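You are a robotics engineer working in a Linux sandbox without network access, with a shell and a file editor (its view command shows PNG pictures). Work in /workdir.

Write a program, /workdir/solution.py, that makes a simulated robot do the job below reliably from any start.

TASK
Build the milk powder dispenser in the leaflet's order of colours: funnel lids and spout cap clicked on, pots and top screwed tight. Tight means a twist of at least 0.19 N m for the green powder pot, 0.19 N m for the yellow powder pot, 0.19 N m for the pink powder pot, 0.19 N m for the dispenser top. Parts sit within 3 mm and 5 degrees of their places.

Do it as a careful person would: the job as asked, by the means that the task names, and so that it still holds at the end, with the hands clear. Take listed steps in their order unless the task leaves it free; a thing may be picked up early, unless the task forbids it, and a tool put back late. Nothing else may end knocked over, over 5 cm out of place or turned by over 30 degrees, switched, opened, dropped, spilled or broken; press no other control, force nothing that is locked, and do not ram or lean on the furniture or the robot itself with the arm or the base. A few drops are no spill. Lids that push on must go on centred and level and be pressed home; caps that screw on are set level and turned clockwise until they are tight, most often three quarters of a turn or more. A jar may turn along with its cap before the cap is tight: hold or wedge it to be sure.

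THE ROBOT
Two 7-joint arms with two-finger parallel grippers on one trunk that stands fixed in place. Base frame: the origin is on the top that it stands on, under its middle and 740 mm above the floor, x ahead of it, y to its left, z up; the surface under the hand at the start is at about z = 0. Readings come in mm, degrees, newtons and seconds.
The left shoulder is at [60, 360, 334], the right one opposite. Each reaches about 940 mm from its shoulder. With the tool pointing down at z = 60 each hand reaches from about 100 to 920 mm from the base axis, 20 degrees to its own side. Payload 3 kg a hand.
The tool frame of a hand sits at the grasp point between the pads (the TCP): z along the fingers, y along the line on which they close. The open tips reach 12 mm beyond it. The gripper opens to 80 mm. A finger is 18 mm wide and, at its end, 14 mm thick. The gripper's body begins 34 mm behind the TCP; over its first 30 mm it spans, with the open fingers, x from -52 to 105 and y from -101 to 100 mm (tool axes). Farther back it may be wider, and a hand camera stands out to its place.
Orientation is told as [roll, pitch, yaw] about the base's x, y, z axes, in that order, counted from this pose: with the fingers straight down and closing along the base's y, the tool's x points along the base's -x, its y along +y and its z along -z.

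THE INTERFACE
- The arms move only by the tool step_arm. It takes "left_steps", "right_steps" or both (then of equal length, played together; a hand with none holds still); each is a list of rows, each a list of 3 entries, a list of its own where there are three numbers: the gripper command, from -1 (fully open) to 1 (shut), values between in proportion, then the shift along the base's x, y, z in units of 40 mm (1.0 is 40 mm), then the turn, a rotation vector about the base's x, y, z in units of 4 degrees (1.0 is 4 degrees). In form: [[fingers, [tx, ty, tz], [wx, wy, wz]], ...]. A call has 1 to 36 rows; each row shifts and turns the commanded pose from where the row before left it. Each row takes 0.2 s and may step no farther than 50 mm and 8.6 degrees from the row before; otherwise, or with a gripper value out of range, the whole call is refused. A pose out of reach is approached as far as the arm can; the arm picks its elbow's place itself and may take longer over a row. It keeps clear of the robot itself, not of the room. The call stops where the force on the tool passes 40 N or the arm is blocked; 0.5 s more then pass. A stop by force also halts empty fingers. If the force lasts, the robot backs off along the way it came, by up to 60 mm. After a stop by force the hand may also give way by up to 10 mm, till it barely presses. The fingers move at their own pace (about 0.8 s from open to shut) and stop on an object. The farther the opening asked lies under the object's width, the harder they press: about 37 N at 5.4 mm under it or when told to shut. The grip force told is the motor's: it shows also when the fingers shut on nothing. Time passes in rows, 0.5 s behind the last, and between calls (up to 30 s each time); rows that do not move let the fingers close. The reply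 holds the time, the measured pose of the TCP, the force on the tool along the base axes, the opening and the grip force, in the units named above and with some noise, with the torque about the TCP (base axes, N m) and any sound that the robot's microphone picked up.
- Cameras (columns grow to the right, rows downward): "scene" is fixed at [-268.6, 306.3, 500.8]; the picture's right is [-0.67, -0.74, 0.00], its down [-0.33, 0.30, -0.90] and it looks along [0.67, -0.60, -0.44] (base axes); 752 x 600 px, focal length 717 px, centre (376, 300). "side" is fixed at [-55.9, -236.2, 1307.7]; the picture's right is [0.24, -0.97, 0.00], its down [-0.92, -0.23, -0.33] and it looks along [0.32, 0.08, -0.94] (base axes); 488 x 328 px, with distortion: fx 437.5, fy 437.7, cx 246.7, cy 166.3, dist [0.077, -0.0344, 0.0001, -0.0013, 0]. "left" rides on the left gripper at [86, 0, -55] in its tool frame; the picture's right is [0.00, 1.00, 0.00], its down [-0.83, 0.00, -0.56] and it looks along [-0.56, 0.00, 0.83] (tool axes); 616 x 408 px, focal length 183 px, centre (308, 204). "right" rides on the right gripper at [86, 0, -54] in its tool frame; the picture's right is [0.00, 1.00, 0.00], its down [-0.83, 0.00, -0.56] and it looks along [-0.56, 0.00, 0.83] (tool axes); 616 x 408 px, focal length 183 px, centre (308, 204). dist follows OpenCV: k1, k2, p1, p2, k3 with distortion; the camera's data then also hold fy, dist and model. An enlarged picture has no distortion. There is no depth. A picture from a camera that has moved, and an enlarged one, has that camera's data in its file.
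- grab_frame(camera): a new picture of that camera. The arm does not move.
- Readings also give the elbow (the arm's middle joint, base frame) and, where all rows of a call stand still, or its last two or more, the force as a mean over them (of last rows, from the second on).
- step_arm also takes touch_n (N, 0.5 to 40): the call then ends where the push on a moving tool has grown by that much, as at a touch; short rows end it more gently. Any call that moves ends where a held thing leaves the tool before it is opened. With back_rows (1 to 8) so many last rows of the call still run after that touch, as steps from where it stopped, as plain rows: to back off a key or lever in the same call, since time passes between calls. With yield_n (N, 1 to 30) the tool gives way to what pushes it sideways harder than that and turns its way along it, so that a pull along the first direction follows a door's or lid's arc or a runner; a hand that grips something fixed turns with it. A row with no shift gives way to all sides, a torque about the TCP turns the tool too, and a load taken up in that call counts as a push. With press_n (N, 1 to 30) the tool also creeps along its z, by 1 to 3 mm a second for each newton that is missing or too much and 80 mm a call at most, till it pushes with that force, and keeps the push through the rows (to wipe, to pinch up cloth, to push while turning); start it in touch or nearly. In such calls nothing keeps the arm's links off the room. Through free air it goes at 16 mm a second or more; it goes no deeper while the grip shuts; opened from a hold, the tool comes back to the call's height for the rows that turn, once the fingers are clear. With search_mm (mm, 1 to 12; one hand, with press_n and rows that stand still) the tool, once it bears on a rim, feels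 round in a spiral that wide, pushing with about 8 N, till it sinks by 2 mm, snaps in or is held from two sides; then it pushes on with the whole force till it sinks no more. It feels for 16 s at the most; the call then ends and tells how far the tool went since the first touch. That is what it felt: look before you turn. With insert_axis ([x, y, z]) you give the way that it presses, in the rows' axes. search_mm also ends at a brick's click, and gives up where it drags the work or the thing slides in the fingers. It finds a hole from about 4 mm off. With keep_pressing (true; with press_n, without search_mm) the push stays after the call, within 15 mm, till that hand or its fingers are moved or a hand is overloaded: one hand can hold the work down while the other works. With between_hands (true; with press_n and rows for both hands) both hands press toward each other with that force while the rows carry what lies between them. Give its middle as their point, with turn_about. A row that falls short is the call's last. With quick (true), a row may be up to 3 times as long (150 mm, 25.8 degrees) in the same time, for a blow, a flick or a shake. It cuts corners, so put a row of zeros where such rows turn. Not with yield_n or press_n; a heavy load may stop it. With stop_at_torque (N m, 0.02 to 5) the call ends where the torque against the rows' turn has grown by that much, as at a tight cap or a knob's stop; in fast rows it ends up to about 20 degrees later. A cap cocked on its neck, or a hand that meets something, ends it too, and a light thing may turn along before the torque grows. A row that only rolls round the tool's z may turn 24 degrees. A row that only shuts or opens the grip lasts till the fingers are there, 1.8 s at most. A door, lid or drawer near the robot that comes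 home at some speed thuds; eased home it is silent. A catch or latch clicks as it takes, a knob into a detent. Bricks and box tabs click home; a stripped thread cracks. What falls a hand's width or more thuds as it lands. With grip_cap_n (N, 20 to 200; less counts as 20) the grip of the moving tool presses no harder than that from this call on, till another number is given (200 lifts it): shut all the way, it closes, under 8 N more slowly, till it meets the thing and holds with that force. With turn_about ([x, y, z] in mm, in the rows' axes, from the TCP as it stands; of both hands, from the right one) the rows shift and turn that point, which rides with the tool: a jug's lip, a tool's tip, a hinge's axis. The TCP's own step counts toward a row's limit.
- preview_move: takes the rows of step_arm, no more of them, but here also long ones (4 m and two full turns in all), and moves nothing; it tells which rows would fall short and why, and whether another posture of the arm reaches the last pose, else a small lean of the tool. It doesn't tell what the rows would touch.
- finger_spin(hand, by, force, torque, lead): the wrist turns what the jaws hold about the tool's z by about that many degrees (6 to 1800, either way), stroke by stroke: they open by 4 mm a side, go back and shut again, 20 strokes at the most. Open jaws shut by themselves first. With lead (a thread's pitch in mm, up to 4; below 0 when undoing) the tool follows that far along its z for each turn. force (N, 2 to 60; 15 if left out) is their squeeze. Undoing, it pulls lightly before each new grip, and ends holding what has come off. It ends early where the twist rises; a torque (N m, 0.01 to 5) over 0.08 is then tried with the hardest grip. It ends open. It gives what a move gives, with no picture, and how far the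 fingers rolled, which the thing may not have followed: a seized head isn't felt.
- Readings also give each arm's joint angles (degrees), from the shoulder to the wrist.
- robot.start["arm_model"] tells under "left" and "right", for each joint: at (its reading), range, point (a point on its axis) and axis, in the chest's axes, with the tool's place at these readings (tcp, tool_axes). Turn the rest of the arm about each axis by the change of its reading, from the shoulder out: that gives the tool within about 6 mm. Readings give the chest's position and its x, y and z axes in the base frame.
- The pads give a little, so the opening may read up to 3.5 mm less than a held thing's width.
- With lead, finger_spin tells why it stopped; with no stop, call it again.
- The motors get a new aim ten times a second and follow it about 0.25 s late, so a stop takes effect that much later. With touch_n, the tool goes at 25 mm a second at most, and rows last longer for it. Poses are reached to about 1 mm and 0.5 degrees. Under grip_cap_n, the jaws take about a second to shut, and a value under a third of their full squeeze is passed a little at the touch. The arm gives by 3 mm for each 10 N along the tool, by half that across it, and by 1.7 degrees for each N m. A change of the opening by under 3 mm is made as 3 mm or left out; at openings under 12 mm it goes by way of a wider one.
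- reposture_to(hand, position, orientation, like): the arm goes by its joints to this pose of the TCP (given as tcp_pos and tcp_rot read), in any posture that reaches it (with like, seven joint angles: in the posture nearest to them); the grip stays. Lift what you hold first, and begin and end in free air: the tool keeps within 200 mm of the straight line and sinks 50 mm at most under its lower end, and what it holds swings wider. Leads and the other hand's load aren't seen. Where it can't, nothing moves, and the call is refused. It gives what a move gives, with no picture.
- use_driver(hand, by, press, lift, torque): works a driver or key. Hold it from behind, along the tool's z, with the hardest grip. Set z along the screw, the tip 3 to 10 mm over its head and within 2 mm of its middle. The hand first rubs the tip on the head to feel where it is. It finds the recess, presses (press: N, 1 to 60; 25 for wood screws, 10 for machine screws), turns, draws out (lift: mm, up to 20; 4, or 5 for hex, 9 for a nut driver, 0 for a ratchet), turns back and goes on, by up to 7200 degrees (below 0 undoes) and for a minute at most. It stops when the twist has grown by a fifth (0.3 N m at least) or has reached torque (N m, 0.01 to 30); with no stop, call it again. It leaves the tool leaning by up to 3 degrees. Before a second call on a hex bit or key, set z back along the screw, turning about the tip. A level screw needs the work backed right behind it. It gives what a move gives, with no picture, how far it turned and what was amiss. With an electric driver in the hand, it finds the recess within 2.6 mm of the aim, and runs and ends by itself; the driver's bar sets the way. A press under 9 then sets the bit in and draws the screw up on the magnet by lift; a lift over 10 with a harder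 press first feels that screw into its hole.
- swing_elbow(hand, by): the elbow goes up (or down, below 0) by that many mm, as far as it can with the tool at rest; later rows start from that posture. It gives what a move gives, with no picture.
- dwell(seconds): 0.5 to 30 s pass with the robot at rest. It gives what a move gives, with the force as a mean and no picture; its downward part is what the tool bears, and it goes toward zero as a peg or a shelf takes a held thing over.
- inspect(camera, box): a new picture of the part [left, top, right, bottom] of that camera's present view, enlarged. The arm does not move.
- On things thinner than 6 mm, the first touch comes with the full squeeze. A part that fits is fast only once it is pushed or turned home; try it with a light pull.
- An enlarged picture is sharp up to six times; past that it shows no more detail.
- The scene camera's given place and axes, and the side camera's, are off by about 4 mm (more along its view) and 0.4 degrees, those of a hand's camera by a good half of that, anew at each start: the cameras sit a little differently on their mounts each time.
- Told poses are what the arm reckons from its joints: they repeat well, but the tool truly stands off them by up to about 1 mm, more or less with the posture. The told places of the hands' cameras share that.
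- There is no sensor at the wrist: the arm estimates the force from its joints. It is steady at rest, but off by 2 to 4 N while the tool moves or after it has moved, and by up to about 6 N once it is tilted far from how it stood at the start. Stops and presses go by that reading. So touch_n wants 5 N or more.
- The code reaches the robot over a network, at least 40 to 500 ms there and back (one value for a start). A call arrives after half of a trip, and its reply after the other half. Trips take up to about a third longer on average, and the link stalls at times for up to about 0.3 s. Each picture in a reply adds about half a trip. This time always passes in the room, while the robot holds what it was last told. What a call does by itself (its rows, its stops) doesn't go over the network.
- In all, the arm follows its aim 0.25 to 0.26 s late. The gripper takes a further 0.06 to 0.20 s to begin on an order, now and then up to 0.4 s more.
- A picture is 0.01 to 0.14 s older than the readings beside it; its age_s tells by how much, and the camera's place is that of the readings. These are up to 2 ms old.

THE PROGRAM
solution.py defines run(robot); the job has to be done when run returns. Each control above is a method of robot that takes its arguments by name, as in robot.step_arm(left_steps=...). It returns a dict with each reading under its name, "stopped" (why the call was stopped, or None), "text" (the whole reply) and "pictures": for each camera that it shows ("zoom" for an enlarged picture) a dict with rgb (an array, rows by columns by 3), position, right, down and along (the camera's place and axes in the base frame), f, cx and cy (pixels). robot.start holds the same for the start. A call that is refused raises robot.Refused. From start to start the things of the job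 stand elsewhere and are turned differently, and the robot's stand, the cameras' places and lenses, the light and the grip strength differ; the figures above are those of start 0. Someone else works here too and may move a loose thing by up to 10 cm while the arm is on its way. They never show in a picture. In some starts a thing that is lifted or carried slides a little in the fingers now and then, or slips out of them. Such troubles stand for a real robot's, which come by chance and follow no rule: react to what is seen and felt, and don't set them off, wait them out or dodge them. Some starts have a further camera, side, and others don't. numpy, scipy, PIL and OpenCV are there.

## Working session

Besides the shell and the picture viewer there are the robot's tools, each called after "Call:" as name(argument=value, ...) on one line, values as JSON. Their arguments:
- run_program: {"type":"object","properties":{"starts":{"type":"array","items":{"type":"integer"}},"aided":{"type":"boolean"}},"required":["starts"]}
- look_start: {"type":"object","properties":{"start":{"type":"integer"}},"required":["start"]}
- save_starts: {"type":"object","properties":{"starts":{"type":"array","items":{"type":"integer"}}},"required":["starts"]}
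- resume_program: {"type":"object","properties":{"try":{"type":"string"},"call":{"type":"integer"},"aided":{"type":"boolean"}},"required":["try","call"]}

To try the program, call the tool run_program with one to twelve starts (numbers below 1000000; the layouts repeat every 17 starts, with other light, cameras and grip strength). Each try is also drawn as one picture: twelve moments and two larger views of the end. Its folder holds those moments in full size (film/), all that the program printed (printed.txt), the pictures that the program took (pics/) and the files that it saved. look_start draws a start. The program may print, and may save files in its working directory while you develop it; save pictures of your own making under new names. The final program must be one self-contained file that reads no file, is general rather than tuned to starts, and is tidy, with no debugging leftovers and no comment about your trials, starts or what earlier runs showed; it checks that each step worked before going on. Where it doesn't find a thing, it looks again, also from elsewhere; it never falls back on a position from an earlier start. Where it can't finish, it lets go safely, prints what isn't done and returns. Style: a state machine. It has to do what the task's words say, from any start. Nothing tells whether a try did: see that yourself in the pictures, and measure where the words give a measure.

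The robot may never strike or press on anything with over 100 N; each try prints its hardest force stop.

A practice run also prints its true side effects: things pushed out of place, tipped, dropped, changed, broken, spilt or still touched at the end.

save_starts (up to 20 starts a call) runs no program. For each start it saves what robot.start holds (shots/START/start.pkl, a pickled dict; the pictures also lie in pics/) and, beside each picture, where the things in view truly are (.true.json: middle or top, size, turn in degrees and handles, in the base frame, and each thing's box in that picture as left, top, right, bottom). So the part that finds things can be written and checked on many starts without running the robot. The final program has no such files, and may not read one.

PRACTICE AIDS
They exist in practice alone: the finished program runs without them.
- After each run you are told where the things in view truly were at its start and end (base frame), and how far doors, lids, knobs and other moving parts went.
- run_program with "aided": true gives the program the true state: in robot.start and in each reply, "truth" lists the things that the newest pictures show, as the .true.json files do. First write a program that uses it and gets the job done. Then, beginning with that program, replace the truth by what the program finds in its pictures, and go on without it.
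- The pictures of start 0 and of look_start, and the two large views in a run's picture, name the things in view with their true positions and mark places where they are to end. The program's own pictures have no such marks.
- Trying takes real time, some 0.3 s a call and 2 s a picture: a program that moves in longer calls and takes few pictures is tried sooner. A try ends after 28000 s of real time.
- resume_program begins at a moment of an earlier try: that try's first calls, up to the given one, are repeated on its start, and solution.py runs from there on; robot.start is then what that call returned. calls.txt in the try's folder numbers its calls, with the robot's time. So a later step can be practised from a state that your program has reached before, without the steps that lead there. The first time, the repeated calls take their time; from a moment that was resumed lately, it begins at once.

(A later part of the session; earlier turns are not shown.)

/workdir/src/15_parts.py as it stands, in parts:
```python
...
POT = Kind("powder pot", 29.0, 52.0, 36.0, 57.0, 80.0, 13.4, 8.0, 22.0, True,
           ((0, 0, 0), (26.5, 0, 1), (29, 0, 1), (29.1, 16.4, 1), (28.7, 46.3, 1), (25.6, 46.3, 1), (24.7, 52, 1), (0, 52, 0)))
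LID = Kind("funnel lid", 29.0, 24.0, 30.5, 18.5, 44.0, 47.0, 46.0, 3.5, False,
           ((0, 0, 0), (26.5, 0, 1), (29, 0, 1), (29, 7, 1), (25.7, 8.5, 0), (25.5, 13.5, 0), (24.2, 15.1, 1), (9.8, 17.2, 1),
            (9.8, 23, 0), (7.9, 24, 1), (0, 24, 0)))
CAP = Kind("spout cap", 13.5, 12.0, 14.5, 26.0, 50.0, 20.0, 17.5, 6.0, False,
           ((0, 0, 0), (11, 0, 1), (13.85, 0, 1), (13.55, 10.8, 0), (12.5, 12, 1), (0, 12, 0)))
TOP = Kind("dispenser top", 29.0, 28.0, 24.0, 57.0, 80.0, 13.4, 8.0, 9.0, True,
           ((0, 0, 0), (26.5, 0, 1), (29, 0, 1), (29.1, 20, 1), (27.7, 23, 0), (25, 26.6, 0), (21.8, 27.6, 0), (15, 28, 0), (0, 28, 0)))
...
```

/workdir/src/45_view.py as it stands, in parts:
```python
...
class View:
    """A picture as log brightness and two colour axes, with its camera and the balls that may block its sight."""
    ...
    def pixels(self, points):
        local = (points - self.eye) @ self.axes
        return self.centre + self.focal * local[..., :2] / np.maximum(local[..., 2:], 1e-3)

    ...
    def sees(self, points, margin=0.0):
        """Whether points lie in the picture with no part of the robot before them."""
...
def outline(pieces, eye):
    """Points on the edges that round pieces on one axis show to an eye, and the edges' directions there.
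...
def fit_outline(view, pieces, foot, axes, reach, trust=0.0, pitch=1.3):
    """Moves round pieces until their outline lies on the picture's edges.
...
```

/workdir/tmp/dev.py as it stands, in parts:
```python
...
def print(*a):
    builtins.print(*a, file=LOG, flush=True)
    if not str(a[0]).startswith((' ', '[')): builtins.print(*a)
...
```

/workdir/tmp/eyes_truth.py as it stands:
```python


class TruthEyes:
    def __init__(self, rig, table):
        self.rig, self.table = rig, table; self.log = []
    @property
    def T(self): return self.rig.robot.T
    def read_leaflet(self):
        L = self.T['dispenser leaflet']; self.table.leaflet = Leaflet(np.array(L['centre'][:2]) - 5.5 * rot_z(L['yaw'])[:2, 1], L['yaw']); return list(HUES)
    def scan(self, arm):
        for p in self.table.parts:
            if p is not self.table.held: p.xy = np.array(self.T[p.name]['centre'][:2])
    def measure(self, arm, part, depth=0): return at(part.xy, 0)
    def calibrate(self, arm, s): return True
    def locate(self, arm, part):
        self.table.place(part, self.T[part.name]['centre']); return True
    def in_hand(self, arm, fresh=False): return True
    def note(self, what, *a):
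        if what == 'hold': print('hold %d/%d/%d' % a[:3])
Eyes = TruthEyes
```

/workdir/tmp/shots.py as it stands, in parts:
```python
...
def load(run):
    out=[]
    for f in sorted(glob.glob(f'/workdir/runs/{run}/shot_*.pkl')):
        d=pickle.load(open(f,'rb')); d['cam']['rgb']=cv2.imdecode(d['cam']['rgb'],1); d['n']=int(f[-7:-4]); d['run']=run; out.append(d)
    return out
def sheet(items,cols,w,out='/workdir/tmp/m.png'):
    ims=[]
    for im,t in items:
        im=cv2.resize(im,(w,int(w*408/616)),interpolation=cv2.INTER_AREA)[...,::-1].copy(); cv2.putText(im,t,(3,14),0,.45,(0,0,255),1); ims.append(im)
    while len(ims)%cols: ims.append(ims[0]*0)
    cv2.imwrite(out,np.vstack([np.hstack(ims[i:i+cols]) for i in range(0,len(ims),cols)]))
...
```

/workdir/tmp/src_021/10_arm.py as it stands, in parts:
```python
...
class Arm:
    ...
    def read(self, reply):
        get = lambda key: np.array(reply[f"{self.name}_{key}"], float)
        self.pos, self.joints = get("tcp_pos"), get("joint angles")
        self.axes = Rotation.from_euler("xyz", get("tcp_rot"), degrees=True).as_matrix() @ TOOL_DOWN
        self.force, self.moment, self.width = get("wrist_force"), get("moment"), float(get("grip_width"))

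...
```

```bash
cd /workdir; grep -n -E "in_hand|^\[|:" runs/028_start46/log.txt | sed -n 1,200p | tail -50 | cut -c1-220; echo; tail -40 runs/028_start57/log.txt | cut -c1-220; python3 tmp/stats.py 028
```

```text
75:  in_hand #46 green powder pot [ 0.43 -1.49 -0.19  0.17] q 0.52 fresh true [ 0.82 -1.83 -0.  ] 0 w 56.6
76:  in_hand #47 green powder pot [-0.04 -0.14  0.01  0.07] q 0.51  true [ 0.85 -1.61 -0.  ] 0 w 56.6
85:[166] go_empty green funnel lid right score 21 lean -0 spot None
88:  in_hand #51 green funnel lid [ 0.17 -0.03 -0.1   0.45] q 0.64 fresh true [ 0.11 -0.37  0.  ] 0 w 18.3
89:[179] carry green funnel lid right score 19 lean -0 spot None
90:  in_hand #52 green funnel lid [ 0.04  0.05  0.08 -0.4 ] q 0.66  true [-0.12  0.03  0.1 ] 0 w 18.3
93:   call 188 step_arm ['heard: snap']
94:  pressed green funnel lid 44.3013645047393 ['heard: snap'] true z 46.0 rel 184.0 base [384.0, -41.0, 26.0] 0
96:[195] go_empty yellow powder pot right score 22 lean -0 spot None
99:  in_hand #57 yellow powder pot [-0.04  0.02  0.03  0.17] q 0.66 fresh true [ 0.56 -0.01 -0.  ] 0 w 57.3
100:[205] carry yellow powder pot right score 17 lean -0 spot None
101:  in_hand #58 yellow powder pot [ 0.26  0.06  0.03 -0.23] q 0.60  true [0.26 0.13 0.3 ] 1 w 57.3
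108:  in_hand #60 yellow powder pot [0.13 0.34 0.49 0.18] q 0.61 fresh true [-0.18  0.6   1.01] 0 w 57.3
109:  in_hand #61 yellow powder pot [-0.38  0.09  0.14  0.02] q 0.61  true [ 0.14 -0.04  0.4 ] 0 w 57.3
117:[271] go_empty yellow funnel lid left score 21 lean -0 spot None
120:  in_hand #65 yellow funnel lid [ 1.69 -0.1  -1.7  -0.12] q 0.63 fresh true [-0.3   0.09  0.  ] 0 w 17.6
121:[285] carry yellow funnel lid left score 17 lean -0 spot None
122:  in_hand #66 yellow funnel lid [ 0.05  0.16 -0.02 -0.29] q 0.63  true [-0.09 -0.17 -0.3 ] 0 w 17.6
125:   call 292 step_arm ['heard: snap']
126:  pressed yellow funnel lid 46.100044129794185 ['heard: snap'] true z 46.0 rel 233.0 base [385.0, -40.0, 26.0] 0
128:[300] go_empty pink powder pot left score 19 lean -0 spot None
131:  in_hand #71 pink powder pot [-0.44 -0.34 -0.18 -0.09] q 0.62 fresh true [-0.17 -0.41 -0.  ] 0 w 57.7
132:[313] carry pink powder pot left score 14 lean -0 spot None
133:  in_hand #72 pink powder pot [ 0.07 -0.01 -0.3  -0.1 ] q 0.58  true [-0.32 -0.94 -0.3 ] 0 w 57.7
146:[359] go_empty pink funnel lid right score 20 lean -0 spot None
154:[365] search pink funnel lid right score 19 lean -0 spot None
156:[368] search pink funnel lid left score 18 lean -0 spot None
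158:[370] search pink funnel lid left score 21 lean -0 spot None
164:[375] go_empty pink funnel lid right score 20 lean -0 spot None
169:  in_hand #87 pink funnel lid [-0.18 -0.06  0.03  0.1 ] q 0.64 fresh true [ 0.29 -0.37  0.  ] 0 w 18.7
170:[389] carry pink funnel lid right score 19 lean -0 spot None
171:  in_hand #88 pink funnel lid [ 0.27  0.07 -0.32  0.07] q 0.59  true [ 0.39  0.12 -0.09] 0 w 18.7
174:   call 396 step_arm ['heard: snap']
175:  pressed pink funnel lid 45.40558720491583 ['heard: snap'] true z 47.0 rel 34.0 base [384.0, -40.0, 26.0] 0
177:[406] go_empty spout cap left score -2 lean 30 spot [240. -40.]
180:  in_hand #93 spout cap [ 2.08  0.48 -1.55  6.78] q 0.46 fresh true [ 0.14  0.98 -0.08] 0 w 26.1
181:put_down: there is no free way for the arm
182:put_down: there is no free way for the arm
183:put_down: there is no free way for the arm
184:put_down: there is no free way for the arm
185:put_down: there is no free way for the arm
186:put_down: there is no free way for the arm
187:put_down: there is no free way for the arm
188:put_down: there is no free way for the arm
189:put_down: there is no free way for the arm
190:put_down: there is no free way for the arm
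191:put_down: there is no free way for the arm
192:give_up: there is no place to set the spout cap down
193:give_up: there is no place to set the spout cap down
194:Not done: spout cap, dispenser top

    cand #76 yellow powder pot [364.  -2.] 0.49 -0.05 0.00
    cand #76 yellow funnel lid [364.  -2.] 0.19 0.45 1.00
  scan #75 right yelpot [-1.  0.]
approach_tipped: no hand can take the yellow powder pot as it lies
[253] search yellow powder pot right score 24 lean -0 spot None
    cand #78 yellow powder pot [366.  -6.] 0.49 -0.05 0.00
    cand #78 yellow funnel lid [366.  -6.] 0.19 0.29 1.00
  scan #77 right yelpot [-1.  0.]
approach_tipped: no hand can take the yellow powder pot as it lies
[255] search yellow powder pot right score 24 lean -0 spot None
    cand #80 yellow powder pot [366.  -5.] 0.49 -0.06 0.00
    cand #80 yellow funnel lid [366.  -5.] 0.18 0.22 1.00
  scan #79 right yelpot [-1.  0.]
approach_tipped: no hand can take the yellow powder pot as it lies
[257] search yellow powder pot right score 24 lean -0 spot None
    cand #82 yellow powder pot [364.  -3.] 0.48 -0.06 0.00
    cand #82 yellow funnel lid [364.  -3.] 0.18 0.21 1.00
  scan #81 right yelpot [-1.  0.]
approach_tipped: no hand can take the yellow powder pot as it lies
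[259] search yellow powder pot right score 24 lean -0 spot None
    cand #84 yellow powder pot [366.  -5.] 0.50 -0.06 0.00
    cand #84 yellow funnel lid [366.  -5.] 0.18 0.19 1.00
  scan #83 right yelpot [-1.  0.]
approach_tipped: no hand can take the yellow powder pot as it lies
[261] search yellow powder pot right score 24 lean -0 spot None
    cand #86 yellow powder pot [364.  -2.] 0.49 -0.06 0.00
    cand #86 yellow funnel lid [364.  -2.] 0.19 0.40 1.00
  scan #85 right yelpot [-1.  0.]
approach_tipped: no hand can take the yellow powder pot as it lies
[263] search yellow powder pot right score 24 lean -0 spot None
    cand #88 yellow powder pot [365.  -4.] 0.49 -0.04 0.00
    cand #88 yellow funnel lid [365.  -4.] 0.19 0.44 1.00
  scan #87 right yelpot [-1.  0.]
approach_tipped: no hand can take the yellow powder pot as it lies
[265] search yellow powder pot right score 24 lean -0 spot None
    cand #90 yellow powder pot [365.  -4.] 0.49 -0.08 0.00
    cand #90 yellow funnel lid [365.  -4.] 0.19 0.43 1.00
  scan #89 right yelpot [-1.  0.]
approach_tipped: no hand can take the yellow powder pot as it lies
Not done: yellow powder pot, yellow funnel lid, pink powder pot, pink funnel lid, spout cap, dispenser top
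measure pot 138 x y z q [-1.41 -0.81 -0.08  1.04  1.56] [-1.26 -0.75 -0.09  0.68  1.03] [-1.6 -1.1 -0.1  0.8  1.2] [0.54 0.57 0.63 0.69 0.74]
measure lid 154 x y z q [-1.25 -0.66  0.03  1.01  1.83] [-0.91 -0.74 -0.11  0.73  1.02] [-0.9  -0.43  0.5   1.53  2.1 ] [0.55 0.6  0.66 0.72 0.76]
measure cap 20 x y z q [-1.47 -1.27  0.23  0.84  1.  ] [-1.18 -0.89  0.01  0.63  0.66] [-0.8  -0.32  0.35  1.43  2.  ] [0.59 0.62 0.74 0.78 0.78]
measure top 20 x y z q [-1.11 -0.66  0.09  0.76  1.35] [-1.53 -1.48  0.18  1.14  1.15] [-2.7  -2.13 -1.25 -0.29 -0.2 ] [0.62 0.62 0.75 0.82 0.82]
in_hand potF 76 x z tilt q [-2.13 -0.85 -0.14  0.7   0.95] [-0.7  -0.38  0.23  0.89  1.43] [-0.78 -0.17  0.2   0.65  1.02] [0.52 0.55 0.6  0.66 0.69]
in_hand pot 71 x z tilt q [-0.43 -0.35  0.02  0.53  0.66] [-0.63 -0.42 -0.06  0.39  0.59] [-0.67 -0.45 -0.03  0.34  0.44] [0.51 0.53 0.58 0.64 0.67]
in_hand lidF 54 x z tilt q [-1.11 -0.41  0.1   1.99  3.44] [-3.07 -1.61 -0.08  0.72  0.96] [-1.1  -0.79  0.23  0.75  2.44] [0.49 0.56 0.62 0.68 0.69]
in_hand lid 53 x z tilt q [-3.94 -0.56  0.07  0.56  2.2 ] [-1.4  -0.8  -0.21  0.77  3.29] [-2.38 -1.39 -0.12  1.15  2.76] [0.5  0.53 0.63 0.68 0.69]
in_hand capF 11 x z tilt q [-1.32 -1.27 -0.71  2.46  2.84] [-2.02 -1.79  0.73  1.39  1.4 ] [0.01 0.09 0.43 5.8  6.78] [0.46 0.47 0.68 0.77 0.78]
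in_hand cap 9 x z tilt q [-1.35 -1.07  0.3   0.51  0.53] [-4.62 -3.07 -0.27  0.29  0.32] [-0.47 -0.45 -0.04  0.81  1.13] [0.37 0.41 0.51 0.69 0.74]
in_hand topF 11 x z tilt q [0.03 0.07 0.59 0.88 0.9 ] [-1.31 -1.31 -0.94 -0.57 -0.55] [-0.69 -0.64 -0.4   0.08  0.21] [0.59 0.6  0.74 0.77 0.77]
in_hand top 10 x z tilt q [-0.1  -0.1  -0.02  0.36  0.36] [-0.62 -0.53 -0.12  0.17  0.19] [-0.82 -0.81  0.1   0.66  0.76] [0.42 0.47 0.62 0.68 0.68]
landed lid 48 [46.99 47.1  47.5  48.58 50.29]
landed pot 34 [12.6  12.8  13.3  13.63 13.9 ]
landed cap 9 [18.68 18.77 19.4  19.82 19.9 ]
landed top 9 [13.3  13.34 13.8  14.16 14.2 ]
pressed lid 47 [44.3  44.9  45.8  46.4  47.82]
pressed cap 9 [15.5  15.82 17.   18.16 18.4 ]
stroke 0 43 [1.6  1.81 2.1  2.4  2.5 ]
stroke 1 43 [1.6 1.7 2.1 2.4 2.6]
stroke 2 43 [0.7  0.81 1.3  4.39 4.5 ]
stroke 3 8 [0.   0.07 0.65 2.2  2.9 ]
stroke 4 1 [-0.1 -0.1 -0.1 -0.1 -0.1]
stroke 5 1 [0. 0. 0. 0. 0.]
twist final [0.42 0.42 0.48 0.85 0.94] steps [ 1.   1.   5.  10.6 15. ]
```

```bash
cd /workdir; grep -n -B14 -A14 "fingers shut to" runs/028_start61/log.txt | cut -c1-220; echo ------; grep -n -B12 -A14 "did not click" runs/028_start66/log.txt | cut -c1-220
```

```text
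77-  hold 180.0 79.0 -0.57 [ -10.24   11.47   19.35  161.42   98.2    85.12 -172.9 ]
78-  in_hand #50 green powder pot [-0.63  0.1   0.18  0.35] q 0.58 fresh true [-1.38  0.7   0.02] 0 w 57.3
79-  in_hand #51 green powder pot [ 0.07  0.05  0.02 -0.04] q 0.58  true [-0.9   0.06  0.41] 0 w 57.3
80-      twist 0.34
81-      twist 0.32
82-      twist 0.33
83-      twist 0.33
84-      twist 0.62
85-  twisted green powder pot 56.8 [-1.1  2.7  3.7] [-0.1 -0.5 -0.5] [] true z 8.0 rel 274.0 base [341.0, -1.0, 105.0] 0
86-  measure #52 green powder pot left err [-0.25  0.5 ] z 0.4 q 0.65 tilt 0
87-[172] go_empty green funnel lid left score 19 lean -0 spot None
88-  scan #53 left grelid [ 1. -0.] pinlid [-0. -1.]
89-  measure #54 green funnel lid left err [0.81 0.03] z 0.5 q 0.66 tilt 0
90-   TRUTH MOVED green funnel lid [408.0, -77.0, 12.0] [352.0, -110.0, 12.0] 0
91:grasp: the left fingers shut to 0.0 mm, not 18.5
92-[183] go_empty green funnel lid left score 23 lean -0 spot None
93-    cand #56 green funnel lid [ 360. -110.] 0.70 -1.42 1.00
94-    cand #56 green powder pot [ 360. -110.] 0.00 -0.11 1.00
95-  scan #55 left grelid [0. 0.] pinlid [-1. -1.]
96-[186] go_empty green funnel lid left score 23 lean -0 spot None
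97-    cand #58 yellow powder pot [193. 108.] 0.22 -0.01 1.00
98-    cand #58 yellow funnel lid [193. 108.] 0.12 -0.29 1.00
99-  scan #57 left grelid [ 1. -0.] spocap [-1.  0.] distop [-1. -1.]
100-  measure #59 green funnel lid left err [ 0.7  -0.15] z 0.5 q 0.66 tilt 0
101-  in_hand #60 green funnel lid [ 2.21 -0.63 -1.55 -0.83] q 0.57 fresh true [ 0.44  0.4  -0.  ] 0 w 17.4
102-   call 198 step_arm ['stopped in row 3 (left hand): the held thing left the tool; the commanded pose is now the measured one']
103-carry: the left hand was stopped: stopped in row 3 (left hand): the held thing left the tool; the commanded pose is now the measured one
104-[200] search green funnel lid right score 20 lean -0 spot None
105-  scan #61 right
------
126-      twist 0.63
127-  twisted yellow powder pot 57.2 [-0.7  3.3  4. ] [ 0.3 -2.8  0. ] [] true z 8.0 rel 0.0 base [436.0, 177.0, 95.0] 0
128-  measure #64 yellow powder pot right err [-0.55  0.11] z 0.4 q 0.68 tilt 0
129-[280] go_empty yellow funnel lid right score 21 lean -0 spot None
130-  scan #65 right yellid [-1.  0.] spocap [-1.  2.]
131-  measure #66 yellow funnel lid right err [0.02 0.14] z 0.3 q 0.70 tilt 0
132-  in_hand #67 yellow funnel lid [ 3.44 -0.12 -3.07 -0.1 ] q 0.50 fresh true [-0.19 -0.11  0.  ] 0 w 17.3
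133-[293] carry yellow funnel lid right score 17 lean -0 spot None
134-  in_hand #68 yellow funnel lid [ 2.2  -0.01 -1.4  -2.38] q 0.52  true [-1.87  0.75  1.08] 0 w 17.3
135-  measure #69 yellow powder pot right err [-0.79  1.03] z 0.1 q 0.74 tilt 0
136-  landed yellow funnel lid 48.78
137-  pressed yellow funnel lid 45.37259853826171 [] true z 47.0 rel 40.0 base [438.0, 180.0, 26.0] 0
138:click: the yellow funnel lid did not click
139-[308] carry yellow funnel lid right score 22 lean -0 spot None
140-  in_hand #70 yellow funnel lid [-3.94  0.07  3.29  1.35] q 0.53  true [-3.32  0.77  2.89] 6 w 18.7
141-  measure #71 yellow powder pot right err [-0.06  0.35] z -0.4 q 0.73 tilt 0
142-  landed yellow funnel lid 47.67
143-   call 315 step_arm ['heard: snap']
144-  pressed yellow funnel lid 45.87338460685771 ['heard: snap'] true z 46.0 rel 340.0 base [438.0, 180.0, 26.0] 0
145-  measure #72 yellow funnel lid right err [0.01 0.08] z 0.9 q 0.66 tilt 0
146-[324] go_empty pink powder pot left score 15 lean -0 spot None
147-  scan #73 left pinpot [-0. -0.]
148-  measure #74 pink powder pot left err [-0.4  -0.18] z -0.2 q 0.62 tilt 0
149-  in_hand #75 pink powder pot [-0.33  0.05 -0.16  0.3 ] q 0.60 fresh true [-0.37  0.05  0.  ] 0 w 57.6
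150-[335] carry pink powder pot left score 11 lean -0 spot None
151-  in_hand #76 pink powder pot [ 0.01 -0.03  0.19 -0.08] q 0.57  true [-0.52  0.46  0.4 ] 0 w 57.6
152-  measure #77 yellow funnel lid left err [-0.23 -0.56] z 1.3 q 0.70 tilt 0
```

```bash
cd /workdir/tmp; cat shots.py; ls; python3 shots.py 2 600 028_start66:67,68 028_start46:93 028_start61:60
```

```text
import pickle,glob,sys,cv2,numpy as np
def load(run):
    out=[]
    for f in sorted(glob.glob(f'/workdir/runs/{run}/shot_*.pkl')):
        d=pickle.load(open(f,'rb')); d['cam']['rgb']=cv2.imdecode(d['cam']['rgb'],1); d['n']=int(f[-7:-4]); d['run']=run; out.append(d)
    return out
def sheet(items,cols,w,out='/workdir/tmp/m.png'):
    ims=[]
    for im,t in items:
        im=cv2.resize(im,(w,int(w*408/616)),interpolation=cv2.INTER_AREA)[...,::-1].copy(); cv2.putText(im,t,(3,14),0,.45,(0,0,255),1); ims.append(im)
    while len(ims)%cols: ims.append(ims[0]*0)
    cv2.imwrite(out,np.vstack([np.hstack(ims[i:i+cols]) for i in range(0,len(ims),cols)]))
if __name__=='__main__':
    cols,w=int(sys.argv[1]),int(sys.argv[2]); items=[]
    for a in sys.argv[3:]:
        run,ns=a.split(':'); S=load(run)
        if ns=='?': print(run,' '.join(f"{d['n']}{d['tag'][:2]}" for d in S)); continue
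        for x in ns.split(','):
            lo,hi=(x.split('-')*2)[:2]
            items+=[(d['cam']['rgb'],f"{run[4:]} {d['n']} {d['tag']} {d['part']} {d['arm']}") for d in S if int(lo)<=d['n']<=int(hi)]
    if items: sheet(items,cols,w)
build.sh
build_truth.sh
carry.py
colstat.py
core.py
d1.py
d2.py
dev.py
devlib.py
diag.py
diag2.py
e1.py
e10.py
e11.py
e12.py
e13.py
e14.py
e15.py
e16.py
e17.py
e2.py
e3.py
e4.py
e5.py
e6.py
e7.py
e8.py
e9.py
eyes_truth.py
hyp.py
kin.py
m.png
m12.png
m6.png
m9.png
mapview.py
mk_resume.py
mock.py
mock1.py
mockA.txt
model.py
mont.py
offl.py
prof.py
prof2.py
prof_now.py
profopt.py
rzmap.py
sheet.py
sheet_left.png
sheet_right.png
sheet_scene.png
sheet_side.png
shots.py
src_018b
src_021
state.py
stats.py
sub.py
t1.py
t2.py
t3.py
t4.py
t5.py
t_caps.py
t_foot.py
t_geo.py
t_hand.py
t_hole.py
t_k2.py
t_kin.py
t_leaf.py
t_self.py
t_trk.py
t_wall.py
t_wall2.py
t_x.py
tset.py
vis.py
```

View /workdir/tmp/m.png

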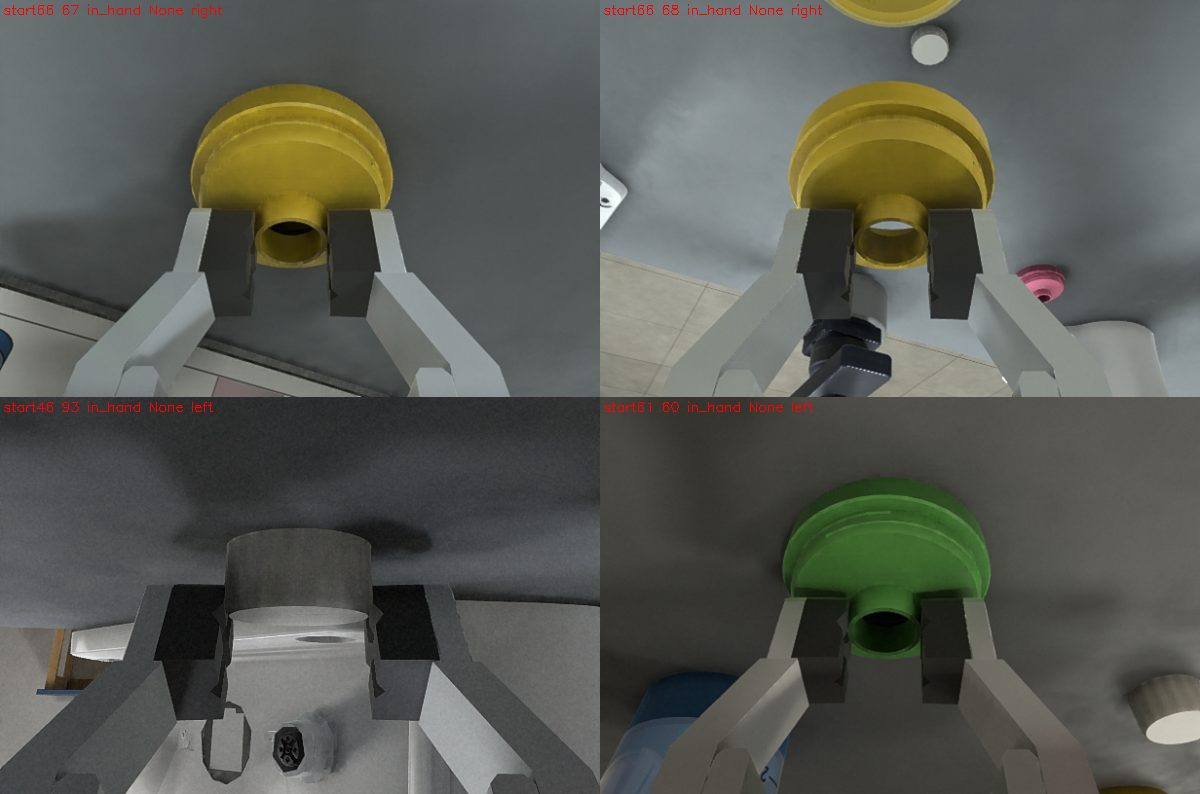

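```bash
cd /workdir/tmp; cat > t_ov.py <<'EOF'
exec(open('/workdir/tmp/offl.py').read())
from shots import sheet
def view_of(d):
    c=dict(d['cam']); c['rgb']=cv2.imdecode(c['rgb'],1); return View(c,d['eye'],d['blockers']),c['rgb']
def draw(im,v,kind,foot,axes,col):
    pts,_,_=outline([(kind.profile,0.0)],(v.eye-foot)@axes); P=foot+pts@axes.T; s=v.sees(P)
    for p,k in zip(v.pixels(P),s):
        if k: cv2.circle(im,(int(p[0]*2+.5),int(p[1]*2+.5)),1,col,-1)
items=[]
for a in sys.argv[1:]:
    run,n=a.split(':'); d=pickle.load(open(f'/workdir/runs/{run}/shot_{int(n):03d}.pkl','rb'))
    v,im=view_of(d); im=cv2.resize(im,None,fx=2,fy=2); name,gf,gu=d['held']
    kind=[k for k in (POT,LID,CAP,TOP) if k.name in name][0]
    foot,up=d['pos']+d['axes']@gf,d['axes']@gu; axes=np.c_[np.cross(d['axes'][:,1],up),d['axes'][:,1],up]
    fit=fit_outline(v,[(kind.profile,0.0)],foot,axes,(7,1.3,9,12),trust=0.02)
    draw(im,v,kind,foot,axes,(255,0,0)); draw(im,v,kind,fit.foot,np.c_[np.cross(axes[:,1],fit.up),axes[:,1],fit.up],(0,0,255))
    print(a,(fit.foot-foot)@axes,fit.quality, im.shape)
    items.append((im[100:640,210:1026],a))
sheet(items,2,800)
EOF
python3 t_ov.py 028_start66:67 028_start61:60
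```

```text
028_start66:67 [ 3.5 -0.1 -3.1] 0.5027258220289993 (816, 1232, 3)
028_start61:60 [ 2.4 -0.6 -1.5] 0.5678400602897677 (816, 1232, 3)
```

View /workdir/tmp/m.png

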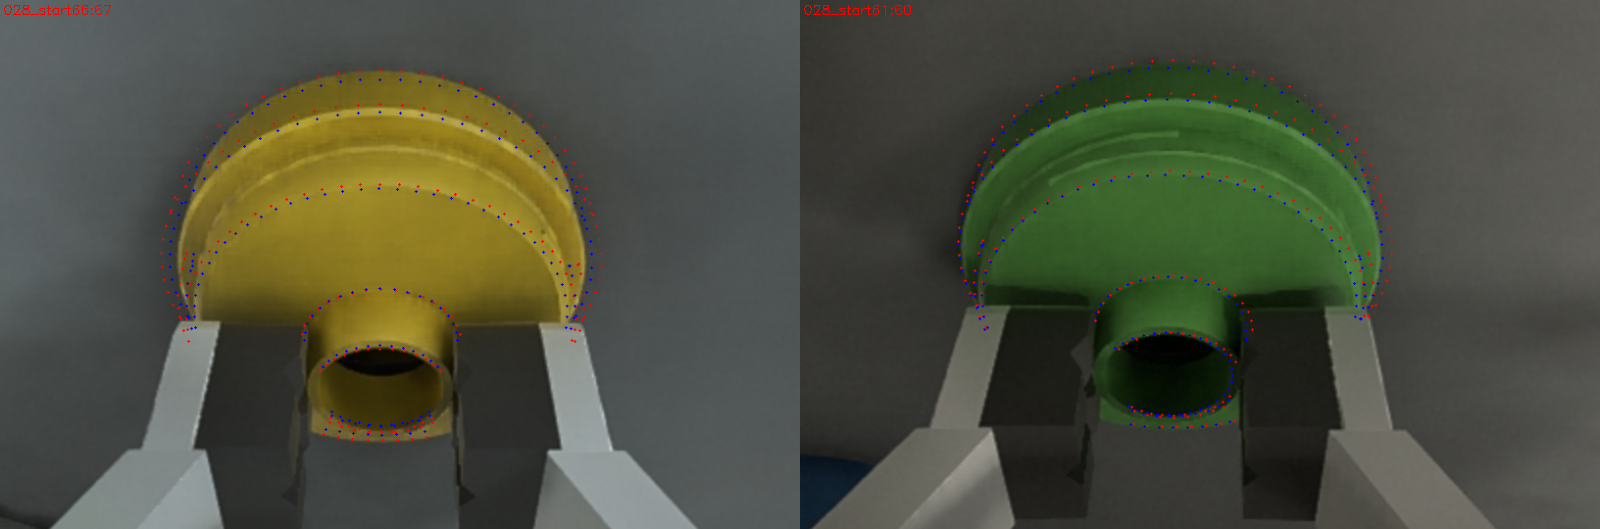

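```bash
cd /workdir; python3 - <<'EOF'
import re,glob,numpy as np
for f in sorted(glob.glob('runs/02[0-8]_start*/log.txt')):
    prev=None
    for l in open(f):
        m=re.match(r'\s+in_hand #(\d+) (.*?) \[(.*?)\] q (\S+) (fresh)? ?true \[(.*?)\] (\d+) w (\S+)',l)
        if not m: continue
        ch=np.array(m[3].split(),float); tr=np.array(m[6].split(),float)
        if m[5]: prev=tr; 
        if (not m[5] and prev is not None and (np.abs(tr-prev).max()>1.3 or int(m[7])>1)) or (np.abs(ch[[0,2]]).max()>(2 if m[5] else 1)) or abs(ch[3])>2.2:
            print(f[5:16],m[1],m[2][:12].ljust(12),'F' if m[5] else ' ',ch,m[4],'true',tr,'d',np.round(tr-prev,1),'tilt',m[7],'w',m[8])
EOF
```

```text
021_start45 73 yellow powde F [ 2.09 -1.58  0.92  0.27] 0.57 true [ 1.95 -0.72  0.98] d [0. 0. 0.] tilt 0 w 56.6
021_start46 102 spout cap    F [ 2.85  0.59 -1.92  6.53] 0.46 true [ 0.53 -0.02 -0.3 ] d [0. 0. 0.] tilt 0 w 26.1
021_start47 51 green funnel   [ 0.35  0.4  -1.35 -1.85] 0.64 true [ 0.34 -0.45 -1.1 ] d [ 0.4 -0.4 -1.1] tilt 0 w 18.2
021_start47 67 yellow funne   [ 0.    0.16 -2.84 -0.19] 0.69 true [ 0.04  0.9  -2.6 ] d [ 0.3 -0.2 -2.6] tilt 1 w 18.0
021_start47 73 pink powder    [ 0.12 -0.13  0.42 -0.06] 0.54 true [ 0.14 -0.82  0.1 ] d [ 0.5 -1.4  0.1] tilt 0 w 57.6
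021_start48 85 pink funnel    [ 0.23  0.06 -0.1  -0.46] 0.61 true [-0.16 -0.92 -0.4 ] d [-1.2 -1.4 -0.4] tilt 0 w 18.9
021_start49 87 pink funnel  F [ 2.56 -0.3  -2.76 -0.42] 0.51 true [-0.27  0.29 -0.  ] d [0. 0. 0.] tilt 0 w 16.9
021_start49 90 pink funnel    [-3.15 -0.47  2.34  0.07] 0.62 true [-2.36 -0.1   1.57] d [-2.1 -0.4  1.6] tilt 1 w 18.1
021_start49 95 spout cap    F [ 0.46 -0.54 -0.48 -2.99] 0.62 true [-0.62 -0.45  0.  ] d [0. 0. 0.] tilt 0 w 25.8
021_start49 96 spout cap      [-1.04 -0.33  0.79  3.12] 0.63 true [-0.89 -0.61  0.  ] d [-0.3 -0.2  0. ] tilt 0 w 25.8
021_start49 102 dispenser to   [ 0.17 -0.13 -2.2   0.47] 0.60 true [ 0.25  0.84 -1.7 ] d [-0.1  0.1 -1.7] tilt 0 w 56.0
021_start51 56 yellow powde   [ 0.03 -0.25  0.44 -0.09] 0.60 true [-0.97  0.25 -0.1 ] d [-1.4 -1.2 -0.1] tilt 1 w 57.4
021_start56 56 green funnel   [ 0.15  0.08 -0.92  1.93] 0.61 true [ 0.75 -1.18 -0.1 ] d [ 0.  -1.6 -0.1] tilt 0 w 18.6
021_start56 77 yellow funne   [ 0.28 -0.08 -0.41  0.  ] 0.67 true [0.96 1.09 0.3 ] d [ 1.5 -0.   0.3] tilt 0 w 18.6
021_start56 89 pink funnel    [ 0.44  0.17 -0.2  -0.53] 0.57 true [1.12 0.64 0.1 ] d [0.4 1.5 0.1] tilt 0 w 18.5Traceback (most recent call last):
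  File "<stdin>", line 10, in <module>
TypeError: unsupported operand type(s) for -: 'float' and 'NoneType'
```

```bash
cd /workdir; python3 - <<'EOF'
import re,glob,numpy as np
R={}
for f in sorted(glob.glob('runs/02[1-8]_start*/log.txt')):
    prev=None
    for l in open(f):
        m=re.match(r'\s+in_hand #(\d+) (.*?) \[(.*?)\] q (\S+) (fresh)? ?true \[(.*?)\] (\d+) w (\S+)',l)
        if not m: continue
        ch=np.array(m[3].split(),float); tr=np.array(m[6].split(),float)
        if m[5]: prev=tr; R.setdefault(m[2].split()[-1],[]).append([float(m[8]),ch[0]-tr[0],ch[2]-tr[2],float(m[4])])
        elif prev is not None and (abs(tr-prev)[2]>0.9 or abs(tr-prev)[0]>1.6 or int(m[7])>1):
            print(f[5:16],m[1],m[2][:12].ljust(12),ch,m[4],'true',tr,'d',np.round(tr-prev,1),'tilt',m[7],'w',m[8])
for k,v in R.items():
    v=np.array(v); v=v[np.argsort(v[:,0])]
    print(k); 
    for c in np.array_split(v,min(8,len(v)//3)): print('  ',c[0,0],c[-1,0],c.mean(0).round(2),c.std(0).round(2))
EOF
```

```text
021_start47 51 green funnel [ 0.35  0.4  -1.35 -1.85] 0.64 true [ 0.34 -0.45 -1.1 ] d [ 0.4 -0.4 -1.1] tilt 0 w 18.2
021_start47 67 yellow funne [ 0.    0.16 -2.84 -0.19] 0.69 true [ 0.04  0.9  -2.6 ] d [ 0.3 -0.2 -2.6] tilt 1 w 18.0
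021_start48 31 blue powder  [ 0.23  0.27 -0.22  0.18] 0.60 true [-0.34  1.56 -1.1 ] d [ 0.4  0.7 -1.1] tilt 0 w 57.4
021_start49 88 pink funnel  [ 0.82 -0.45 -0.01 -0.35] 0.51 true [-1.    0.09  1.16] d [-0.7 -0.2  1.2] tilt 1 w 16.9
021_start49 90 pink funnel  [-3.15 -0.47  2.34  0.07] 0.62 true [-2.36 -0.1   1.57] d [-2.1 -0.4  1.6] tilt 1 w 18.1
021_start49 102 dispenser to [ 0.17 -0.13 -2.2   0.47] 0.60 true [ 0.25  0.84 -1.7 ] d [-0.1  0.1 -1.7] tilt 0 w 56.0
021_start54 64 yellow powde [-0.32 -0.2  -0.08  0.11] 0.58 true [-1.   -1.39  1.  ] d [-0.7 -1.1  1. ] tilt 0 w 57.6
021_start54 91 spout cap    [-0.15 -0.23 -0.82 -0.1 ] 0.61 true [-1.49  0.38  0.91] d [-1.2 -0.2  0.9] tilt 0 w 26.2
021_start56 66 yellow powde [ 0.77  0.16 -0.41 -0.13] 0.58 true [ 0.29 -1.18  1.  ] d [ 0.7 -0.4  1. ] tilt 0 w 57.1
028_start63 47 blue powder  [-0.01  0.03 -0.05 -0.45] 0.59 true [-0.29  0.09  1.  ] d [0.1 0.9 1. ] tilt 0 w 56.8
028_start64 114 pink funnel  [-2.94 -0.29 -1.06  1.02] 0.59 true [-1.14  0.06 -3.08] d [-0.8 -0.4 -3.1] tilt 0 w 17.8
028_start64 120 spout cap    [-1.35  0.03 -4.62 -0.04] 0.37 true [-1.69 -0.33 -4.4 ] d [-1.1 -0.2 -4.4] tilt 0 w 24.8
028_start66 68 yellow funne [ 2.2  -0.01 -1.4  -2.38] 0.52 true [-1.87  0.75  1.08] d [-1.7  0.9  1.1] tilt 0 w 17.3
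028_start66 70 yellow funne [-3.94  0.07  3.29  1.35] 0.53 true [-3.32  0.77  2.89] d [-3.1  0.9  2.9] tilt 6 w 18.7
028_start66 94 dispenser to [ 0.11  0.01 -0.42  0.76] 0.66 true [-0.15 -0.21 -0.1 ] d [ 0.4  0.3 -1.1] tilt 0 w 56.5
pot
   56.3 56.6 [56.56 -0.06  0.17  0.59] [0.1  0.54 0.36 0.04]
   56.6 57.0 [56.79 -0.19  0.15  0.61] [0.11 0.44 0.51 0.03]
   57.0 57.0 [5.7e+01 2.0e-02 3.7e-01 6.0e-01] [0.   0.43 0.36 0.03]
   57.1 57.3 [ 5.719e+01  1.000e-01 -5.000e-02  6.200e-01] [0.07 0.46 0.29 0.03]
   57.3 57.4 [57.37 -0.17  0.31  0.62] [0.05 0.48 0.27 0.05]
   57.4 57.4 [ 5.74e+01 -5.00e-02  1.10e-01  6.10e-01] [0.   0.52 0.42 0.04]
   57.4 57.6 [57.53  0.06  0.13  0.6 ] [0.07 0.45 0.49 0.04]
   57.6 57.7 [5.765e+01 1.000e-02 1.300e-01 6.100e-01] [0.05 0.38 0.36 0.04]
lid
   16.9 18.0 [17.6   1.69 -1.15  0.58] [0.34 0.98 1.06 0.06]
   18.1 18.2 [18.12 -0.06  0.16  0.62] [0.04 0.85 0.43 0.04]
   18.2 18.3 [18.21  0.29 -0.11  0.64] [0.03 0.52 0.62 0.04]
   18.3 18.5 [18.42  0.08  0.03  0.64] [0.05 0.58 0.32 0.03]
   18.5 18.5 [18.5  -0.    0.15  0.63] [0.   0.5  0.35 0.03]
   18.5 18.6 [18.56  0.02 -0.2   0.62] [0.05 0.28 0.34 0.02]
   18.6 18.7 [18.69  0.13 -0.14  0.64] [0.03 0.51 0.34 0.02]
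   18.7 19.0 [18.86 -0.21 -0.06  0.62] [0.08 0.58 0.4  0.03]
cap
   25.5 25.5 [25.5   0.19  0.75  0.7 ] [0.   0.43 0.16 0.03]
   25.5 25.7 [25.6   0.06  0.44  0.7 ] [0.08 0.59 0.22 0.07]
   25.8 25.8 [25.8   0.37  0.5   0.64] [0.   0.51 0.77 0.04]
   25.9 25.9 [25.9  -0.13  0.47  0.71] [0.   0.08 0.32 0.05]
   26.0 26.0 [26.    0.28  0.32  0.63] [0.   0.2  0.6  0.03]
   26.1 26.2 [26.13  1.05 -0.88  0.5 ] [0.05 1.53 0.95 0.05]
   26.2 26.3 [26.23  0.88 -0.04  0.62] [0.05 1.43 1.46 0.11]
top
   56.2 56.3 [56.23  0.24 -0.8   0.64] [0.05 0.32 0.39 0.05]
   56.3 56.4 [56.33  0.89 -0.93  0.71] [0.05 0.53 0.24 0.05]
   56.4 56.5 [56.43  0.44 -1.35  0.67] [0.05 0.48 0.39 0.06]
   56.6 56.7 [56.63  1.04 -0.91  0.73] [0.05 0.15 0.1  0.04]
   56.7 56.8 [56.77  1.02 -1.22  0.66] [0.05 0.32 0.18 0.04]
   56.8 57.0 [56.87  0.75 -0.92  0.71] [0.09 0.72 0.23 0.06]
   57.1 57.1 [57.1   0.44 -1.04  0.75] [0.   0.17 0.23 0.01]
```

```bash
cd /workdir/tmp; cat > t_sq.py <<'EOF'
exec(open('/workdir/tmp/offl.py').read())
import re
def view_of(d):
    c=dict(d['cam']); c['rgb']=cv2.imdecode(c['rgb'],1); return View(c,d['eye'],d['blockers'])
rows=[]
for f in sorted(glob.glob('/workdir/runs/02[18]_start*/log.txt')):
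    for l in open(f):
        m=re.match(r'\s+in_hand #(\d+) (.*?) \[(.*?)\] q (\S+) (fresh)? ?true \[(.*?)\] (\d+) w (\S+)',l)
        if not m or 'lid' not in m[2]: continue
        w=float(m[8])
        if w>18.25 and int(m[1])%4: continue
        d=pickle.load(open(f[:-7]+f'shot_{int(m[1]):03d}.pkl','rb')); v=view_of(d); name,gf,gu=d['held']
        foot,up=d['pos']+d['axes']@gf,d['axes']@gu; axes=np.c_[np.cross(d['axes'][:,1],up),d['axes'][:,1],up]
        tr=(np.array(d['truth'][name]['centre'])-foot-up*12)@axes
        out=[]
        for s in (1.0,min(1,w/18.6),w/18.9):
            fit=fit_outline(v,[(LID.profile,0.0)],foot,axes*[1,s,1],(7,1.3,9,12),trust=0.02)
            sh=(fit.foot-foot+(fit.up-up)*12)@axes-tr
            out+=[sh[0],sh[2],np.degrees(np.arcsin(fit.up@axes[:,0])),fit.quality*10]
        rows.append([w,*out])
rows=np.array(rows); rows=rows[np.argsort(rows[:,0])]
print(rows[:22])
for c in np.array_split(rows,4): print(c.mean(0),'\n',c.std(0))
EOF
time OPENBLAS_NUM_THREADS=1 python3 t_sq.py
```

```text
[[16.9  3.3 -2.7 -0.8  5.1  0.1 -0.2 -0.3  5.4 -0.2  0.2 -0.1  5.2]
 [16.9  2.8 -2.8 -0.4  5.1 -1.3  0.4  2.4  5.7 -1.1  0.1  2.2  5.3]
 [17.1  2.2 -1.6 -0.3  4.9 -0.5  0.5  1.1  5.  -1.1  1.3  0.6  4.6]
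 [17.1  3.1 -1.7 -1.5  5.2 -0.4  1.2  0.4  5.4 -2.1  3.1  1.2  5. ]
 [17.3  5.6 -4.  -2.5  5.2  0.7 -0.3  0.1  6.9  0.7 -0.3  0.1  6.6]
 [17.3  3.6 -3.1 -0.1  5.   0.6 -0.4  0.4  7.   0.1  0.   0.5  6.9]
 [17.4  1.5 -1.5 -0.5  6.  -0.7  0.2  0.5  5.6 -1.5  0.9  1.   5.2]
 [17.4  1.8 -1.5 -0.8  5.7 -0.6  0.4  0.6  5.5 -0.8  0.6  0.6  5.3]
 [17.5  2.2 -1.1 -0.5  5.5  0.3  0.1  0.8  5.4 -0.   0.2  1.3  5. ]
 [17.6  1.9 -2.  -0.8  5.8 -0.2 -0.1  0.4  5.8 -0.6  0.1  0.6  5.5]
 [17.6  1.7 -0.2 -1.1  6.1 -0.9  2.   0.1  5.9 -0.5  1.6 -0.1  5.4]
 [17.6  1.5 -1.5 -0.3  5.8 -0.1 -0.   0.5  5.7 -0.5  0.3  0.8  5.5]
 [17.6  1.6 -1.2 -0.4  6.3 -0.6  0.9  0.6  6.5 -0.7  0.7  1.2  5.9]
 [17.6  2.  -1.7 -0.1  6.3  0.   0.1  0.9  6.1 -0.4  0.4  1.1  5.7]
 [17.8  0.1  0.9  0.4  5.6 -0.1  1.7  0.4  5.3 -0.   1.6  0.3  5.1]
 [17.8  0.6  1.2 -1.1  6.3  0.5  1.8 -0.6  6.2  0.5  3.  -0.7  6. ]
 [17.8  0.4 -0.6  0.2  6.7 -0.8  0.2  0.9  5.9 -0.8 -0.4  2.8  5.7]
 [17.8 -0.3  0.5  0.7  5.9 -3.3  4.   2.9  5.2 -4.2  4.9  3.9  5. ]
 [17.9  1.4 -0.4 -0.3  5.7 -0.4  1.1  0.6  5.8 -0.6  1.2  0.7  5.4]
 [17.9  1.2 -0.4 -0.8  6.2 -0.9  1.4  0.5  6.4 -1.3  1.   3.2  5.9]
 [17.9  1.1 -0.8 -0.3  6.3 -0.6  0.6  0.5  6.4 -1.   0.9  0.8  5.9]
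 [18.   0.3 -0.4 -0.2  6.9 -0.9  0.8 -0.   6.4 -1.2  1.   0.2  6. ]]
[17.6  1.6 -1.  -0.5  5.9 -0.4  0.7  0.5  5.9 -0.8  1.1  0.9  5.6] 
 [0.3 1.3 1.3 0.6 0.6 0.8 1.  0.7 0.5 1.  1.2 1.  0.5]
[18.1  0.2  0.2  0.2  6.2 -0.6  0.7  0.7  5.7 -1.   0.9  1.3  5.4] 
 [0.  0.6 0.6 0.5 0.4 0.7 0.7 0.6 0.4 0.8 1.  1.1 0.4]
[18.2  0.3  0.1  0.2  6.5 -0.4  0.7  0.5  6.1 -0.7  0.9  0.7  5.7] 
 [0.  0.5 0.7 0.5 0.3 0.6 0.7 0.5 0.4 0.7 0.8 0.6 0.4]
[18.6  0.2 -0.   0.3  6.3  0.   0.1  0.4  6.3 -0.3  0.4  0.5  6. ] 
 [0.2 0.7 0.5 0.6 0.2 0.7 0.5 0.6 0.2 0.8 0.5 0.6 0.2]
real	0m56.966s
user	0m53.075s
sys	0m5.304s
```

```bash
cd /workdir; grep -n -A7 -E "lid .*  true .* w (16\.|17\.[0-6])" runs/02[0-8]_start*/log.txt runs/01[6-9]_start*/log.txt | grep -E "in_hand|landed|pressed|click" | cut -c6-190
```

```text
021_start49/log.txt:161:  in_hand #88 pink funnel lid [ 0.82 -0.45 -0.01 -0.35] q 0.51  true [-1.    0.09  1.16] 1 w 16.9
021_start49/log.txt-163-  landed pink funnel lid 50.84
021_start49/log.txt-166-  in_hand #90 pink funnel lid [-3.15 -0.47  2.34  0.07] q 0.62  true [-2.36 -0.1   1.57] 1 w 18.1
021_start49/log.txt-168-  landed pink funnel lid 49.17
021_start51/log.txt:89:  in_hand #49 green funnel lid [ 0.25 -0.07 -0.4   0.01] q 0.60  true [ 0.   -0.08 -0.  ] 0 w 17.4
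021_start51/log.txt-91-  landed green funnel lid 47.6
021_start51/log.txt-93-  pressed green funnel lid 46.10097713278287 ['heard: snap'] true z 46.0 rel 277.0 base [482.0, -238.0, 26.0] 0
028_start46/log.txt:122:  in_hand #66 yellow funnel lid [ 0.05  0.16 -0.02 -0.29] q 0.63  true [-0.09 -0.17 -0.3 ] 0 w 17.6
028_start46/log.txt-124-  landed yellow funnel lid 47.7
028_start46/log.txt-126-  pressed yellow funnel lid 46.100044129794185 ['heard: snap'] true z 46.0 rel 233.0 base [385.0, -40.0, 26.0] 0
028_start64/log.txt:215:  in_hand #112 pink funnel lid [ 1.28 -0.31 -0.72 -1.15] q 0.52  true [-0.36  0.17 -0.5 ] 0 w 17.1
028_start64/log.txt-217-  landed pink funnel lid 50.29
028_start64/log.txt-220-  in_hand #114 pink funnel lid [-2.94 -0.29 -1.06  1.02] q 0.59  true [-1.14  0.06 -3.08] 0 w 17.8
028_start64/log.txt-222-  landed pink funnel lid 49.42
028_start65/log.txt:165:  in_hand #88 pink funnel lid [ 0.04  0.    0.34 -0.3 ] q 0.61  true [-0.47  0.29  0.1 ] 0 w 17.6
028_start65/log.txt-167-  landed pink funnel lid 47.4
028_start65/log.txt-169-  pressed pink funnel lid 45.40016590672457 ['heard: snap'] true z 46.0 rel 144.0 base [359.0, -116.0, 26.0] 0
028_start66/log.txt:64:  in_hand #40 blue funnel lid [ 0.64  0.09 -0.39 -0.51] q 0.58  true [0.23 0.28 0.1 ] 0 w 17.6
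028_start66/log.txt-66-  landed blue funnel lid 47.4
028_start66/log.txt-68-  pressed blue funnel lid 45.90012201371664 ['heard: snap'] true z 46.0 rel 321.0 base [441.0, 181.0, 26.0] 0
028_start66/log.txt:134:  in_hand #68 yellow funnel lid [ 2.2  -0.01 -1.4  -2.38] q 0.52  true [-1.87  0.75  1.08] 0 w 17.3
028_start66/log.txt-136-  landed yellow funnel lid 48.78
028_start66/log.txt-137-  pressed yellow funnel lid 45.37259853826171 [] true z 47.0 rel 40.0 base [438.0, 180.0, 26.0] 0
028_start66/log.txt-138-click: the yellow funnel lid did not click
028_start66/log.txt-140-  in_hand #70 yellow funnel lid [-3.94  0.07  3.29  1.35] q 0.53  true [-3.32  0.77  2.89] 6 w 18.7
018_start34/log.txt:166:  in_hand #88 pink funnel lid [-0.23  0.17  0.52 -0.12] q 0.42  true [-1.31 -0.1   0.67] 0 w 17.3
018_start34/log.txt-168-  landed pink funnel lid 46.83 True
018_start34/log.txt-170-  pressed pink funnel lid 45.130406519192775 ['heard: snap'] true z 46.0 rel 92.0 base [484.0, -242.0, 26.0] 0
018_start41/log.txt:148:  in_hand #81 pink funnel lid [ 0.34 -0.11 -0.19 -0.06] q 0.42  true [-0.43  0.38 -0.7 ] 0 w 17.0
018_start41/log.txt-150-  landed pink funnel lid 48.2 True
018_start41/log.txt-152-  pressed pink funnel lid 46.70002380982834 ['heard: snap'] true z 46.0 rel 177.0 base [425.0, -114.0, 26.0] 0
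```

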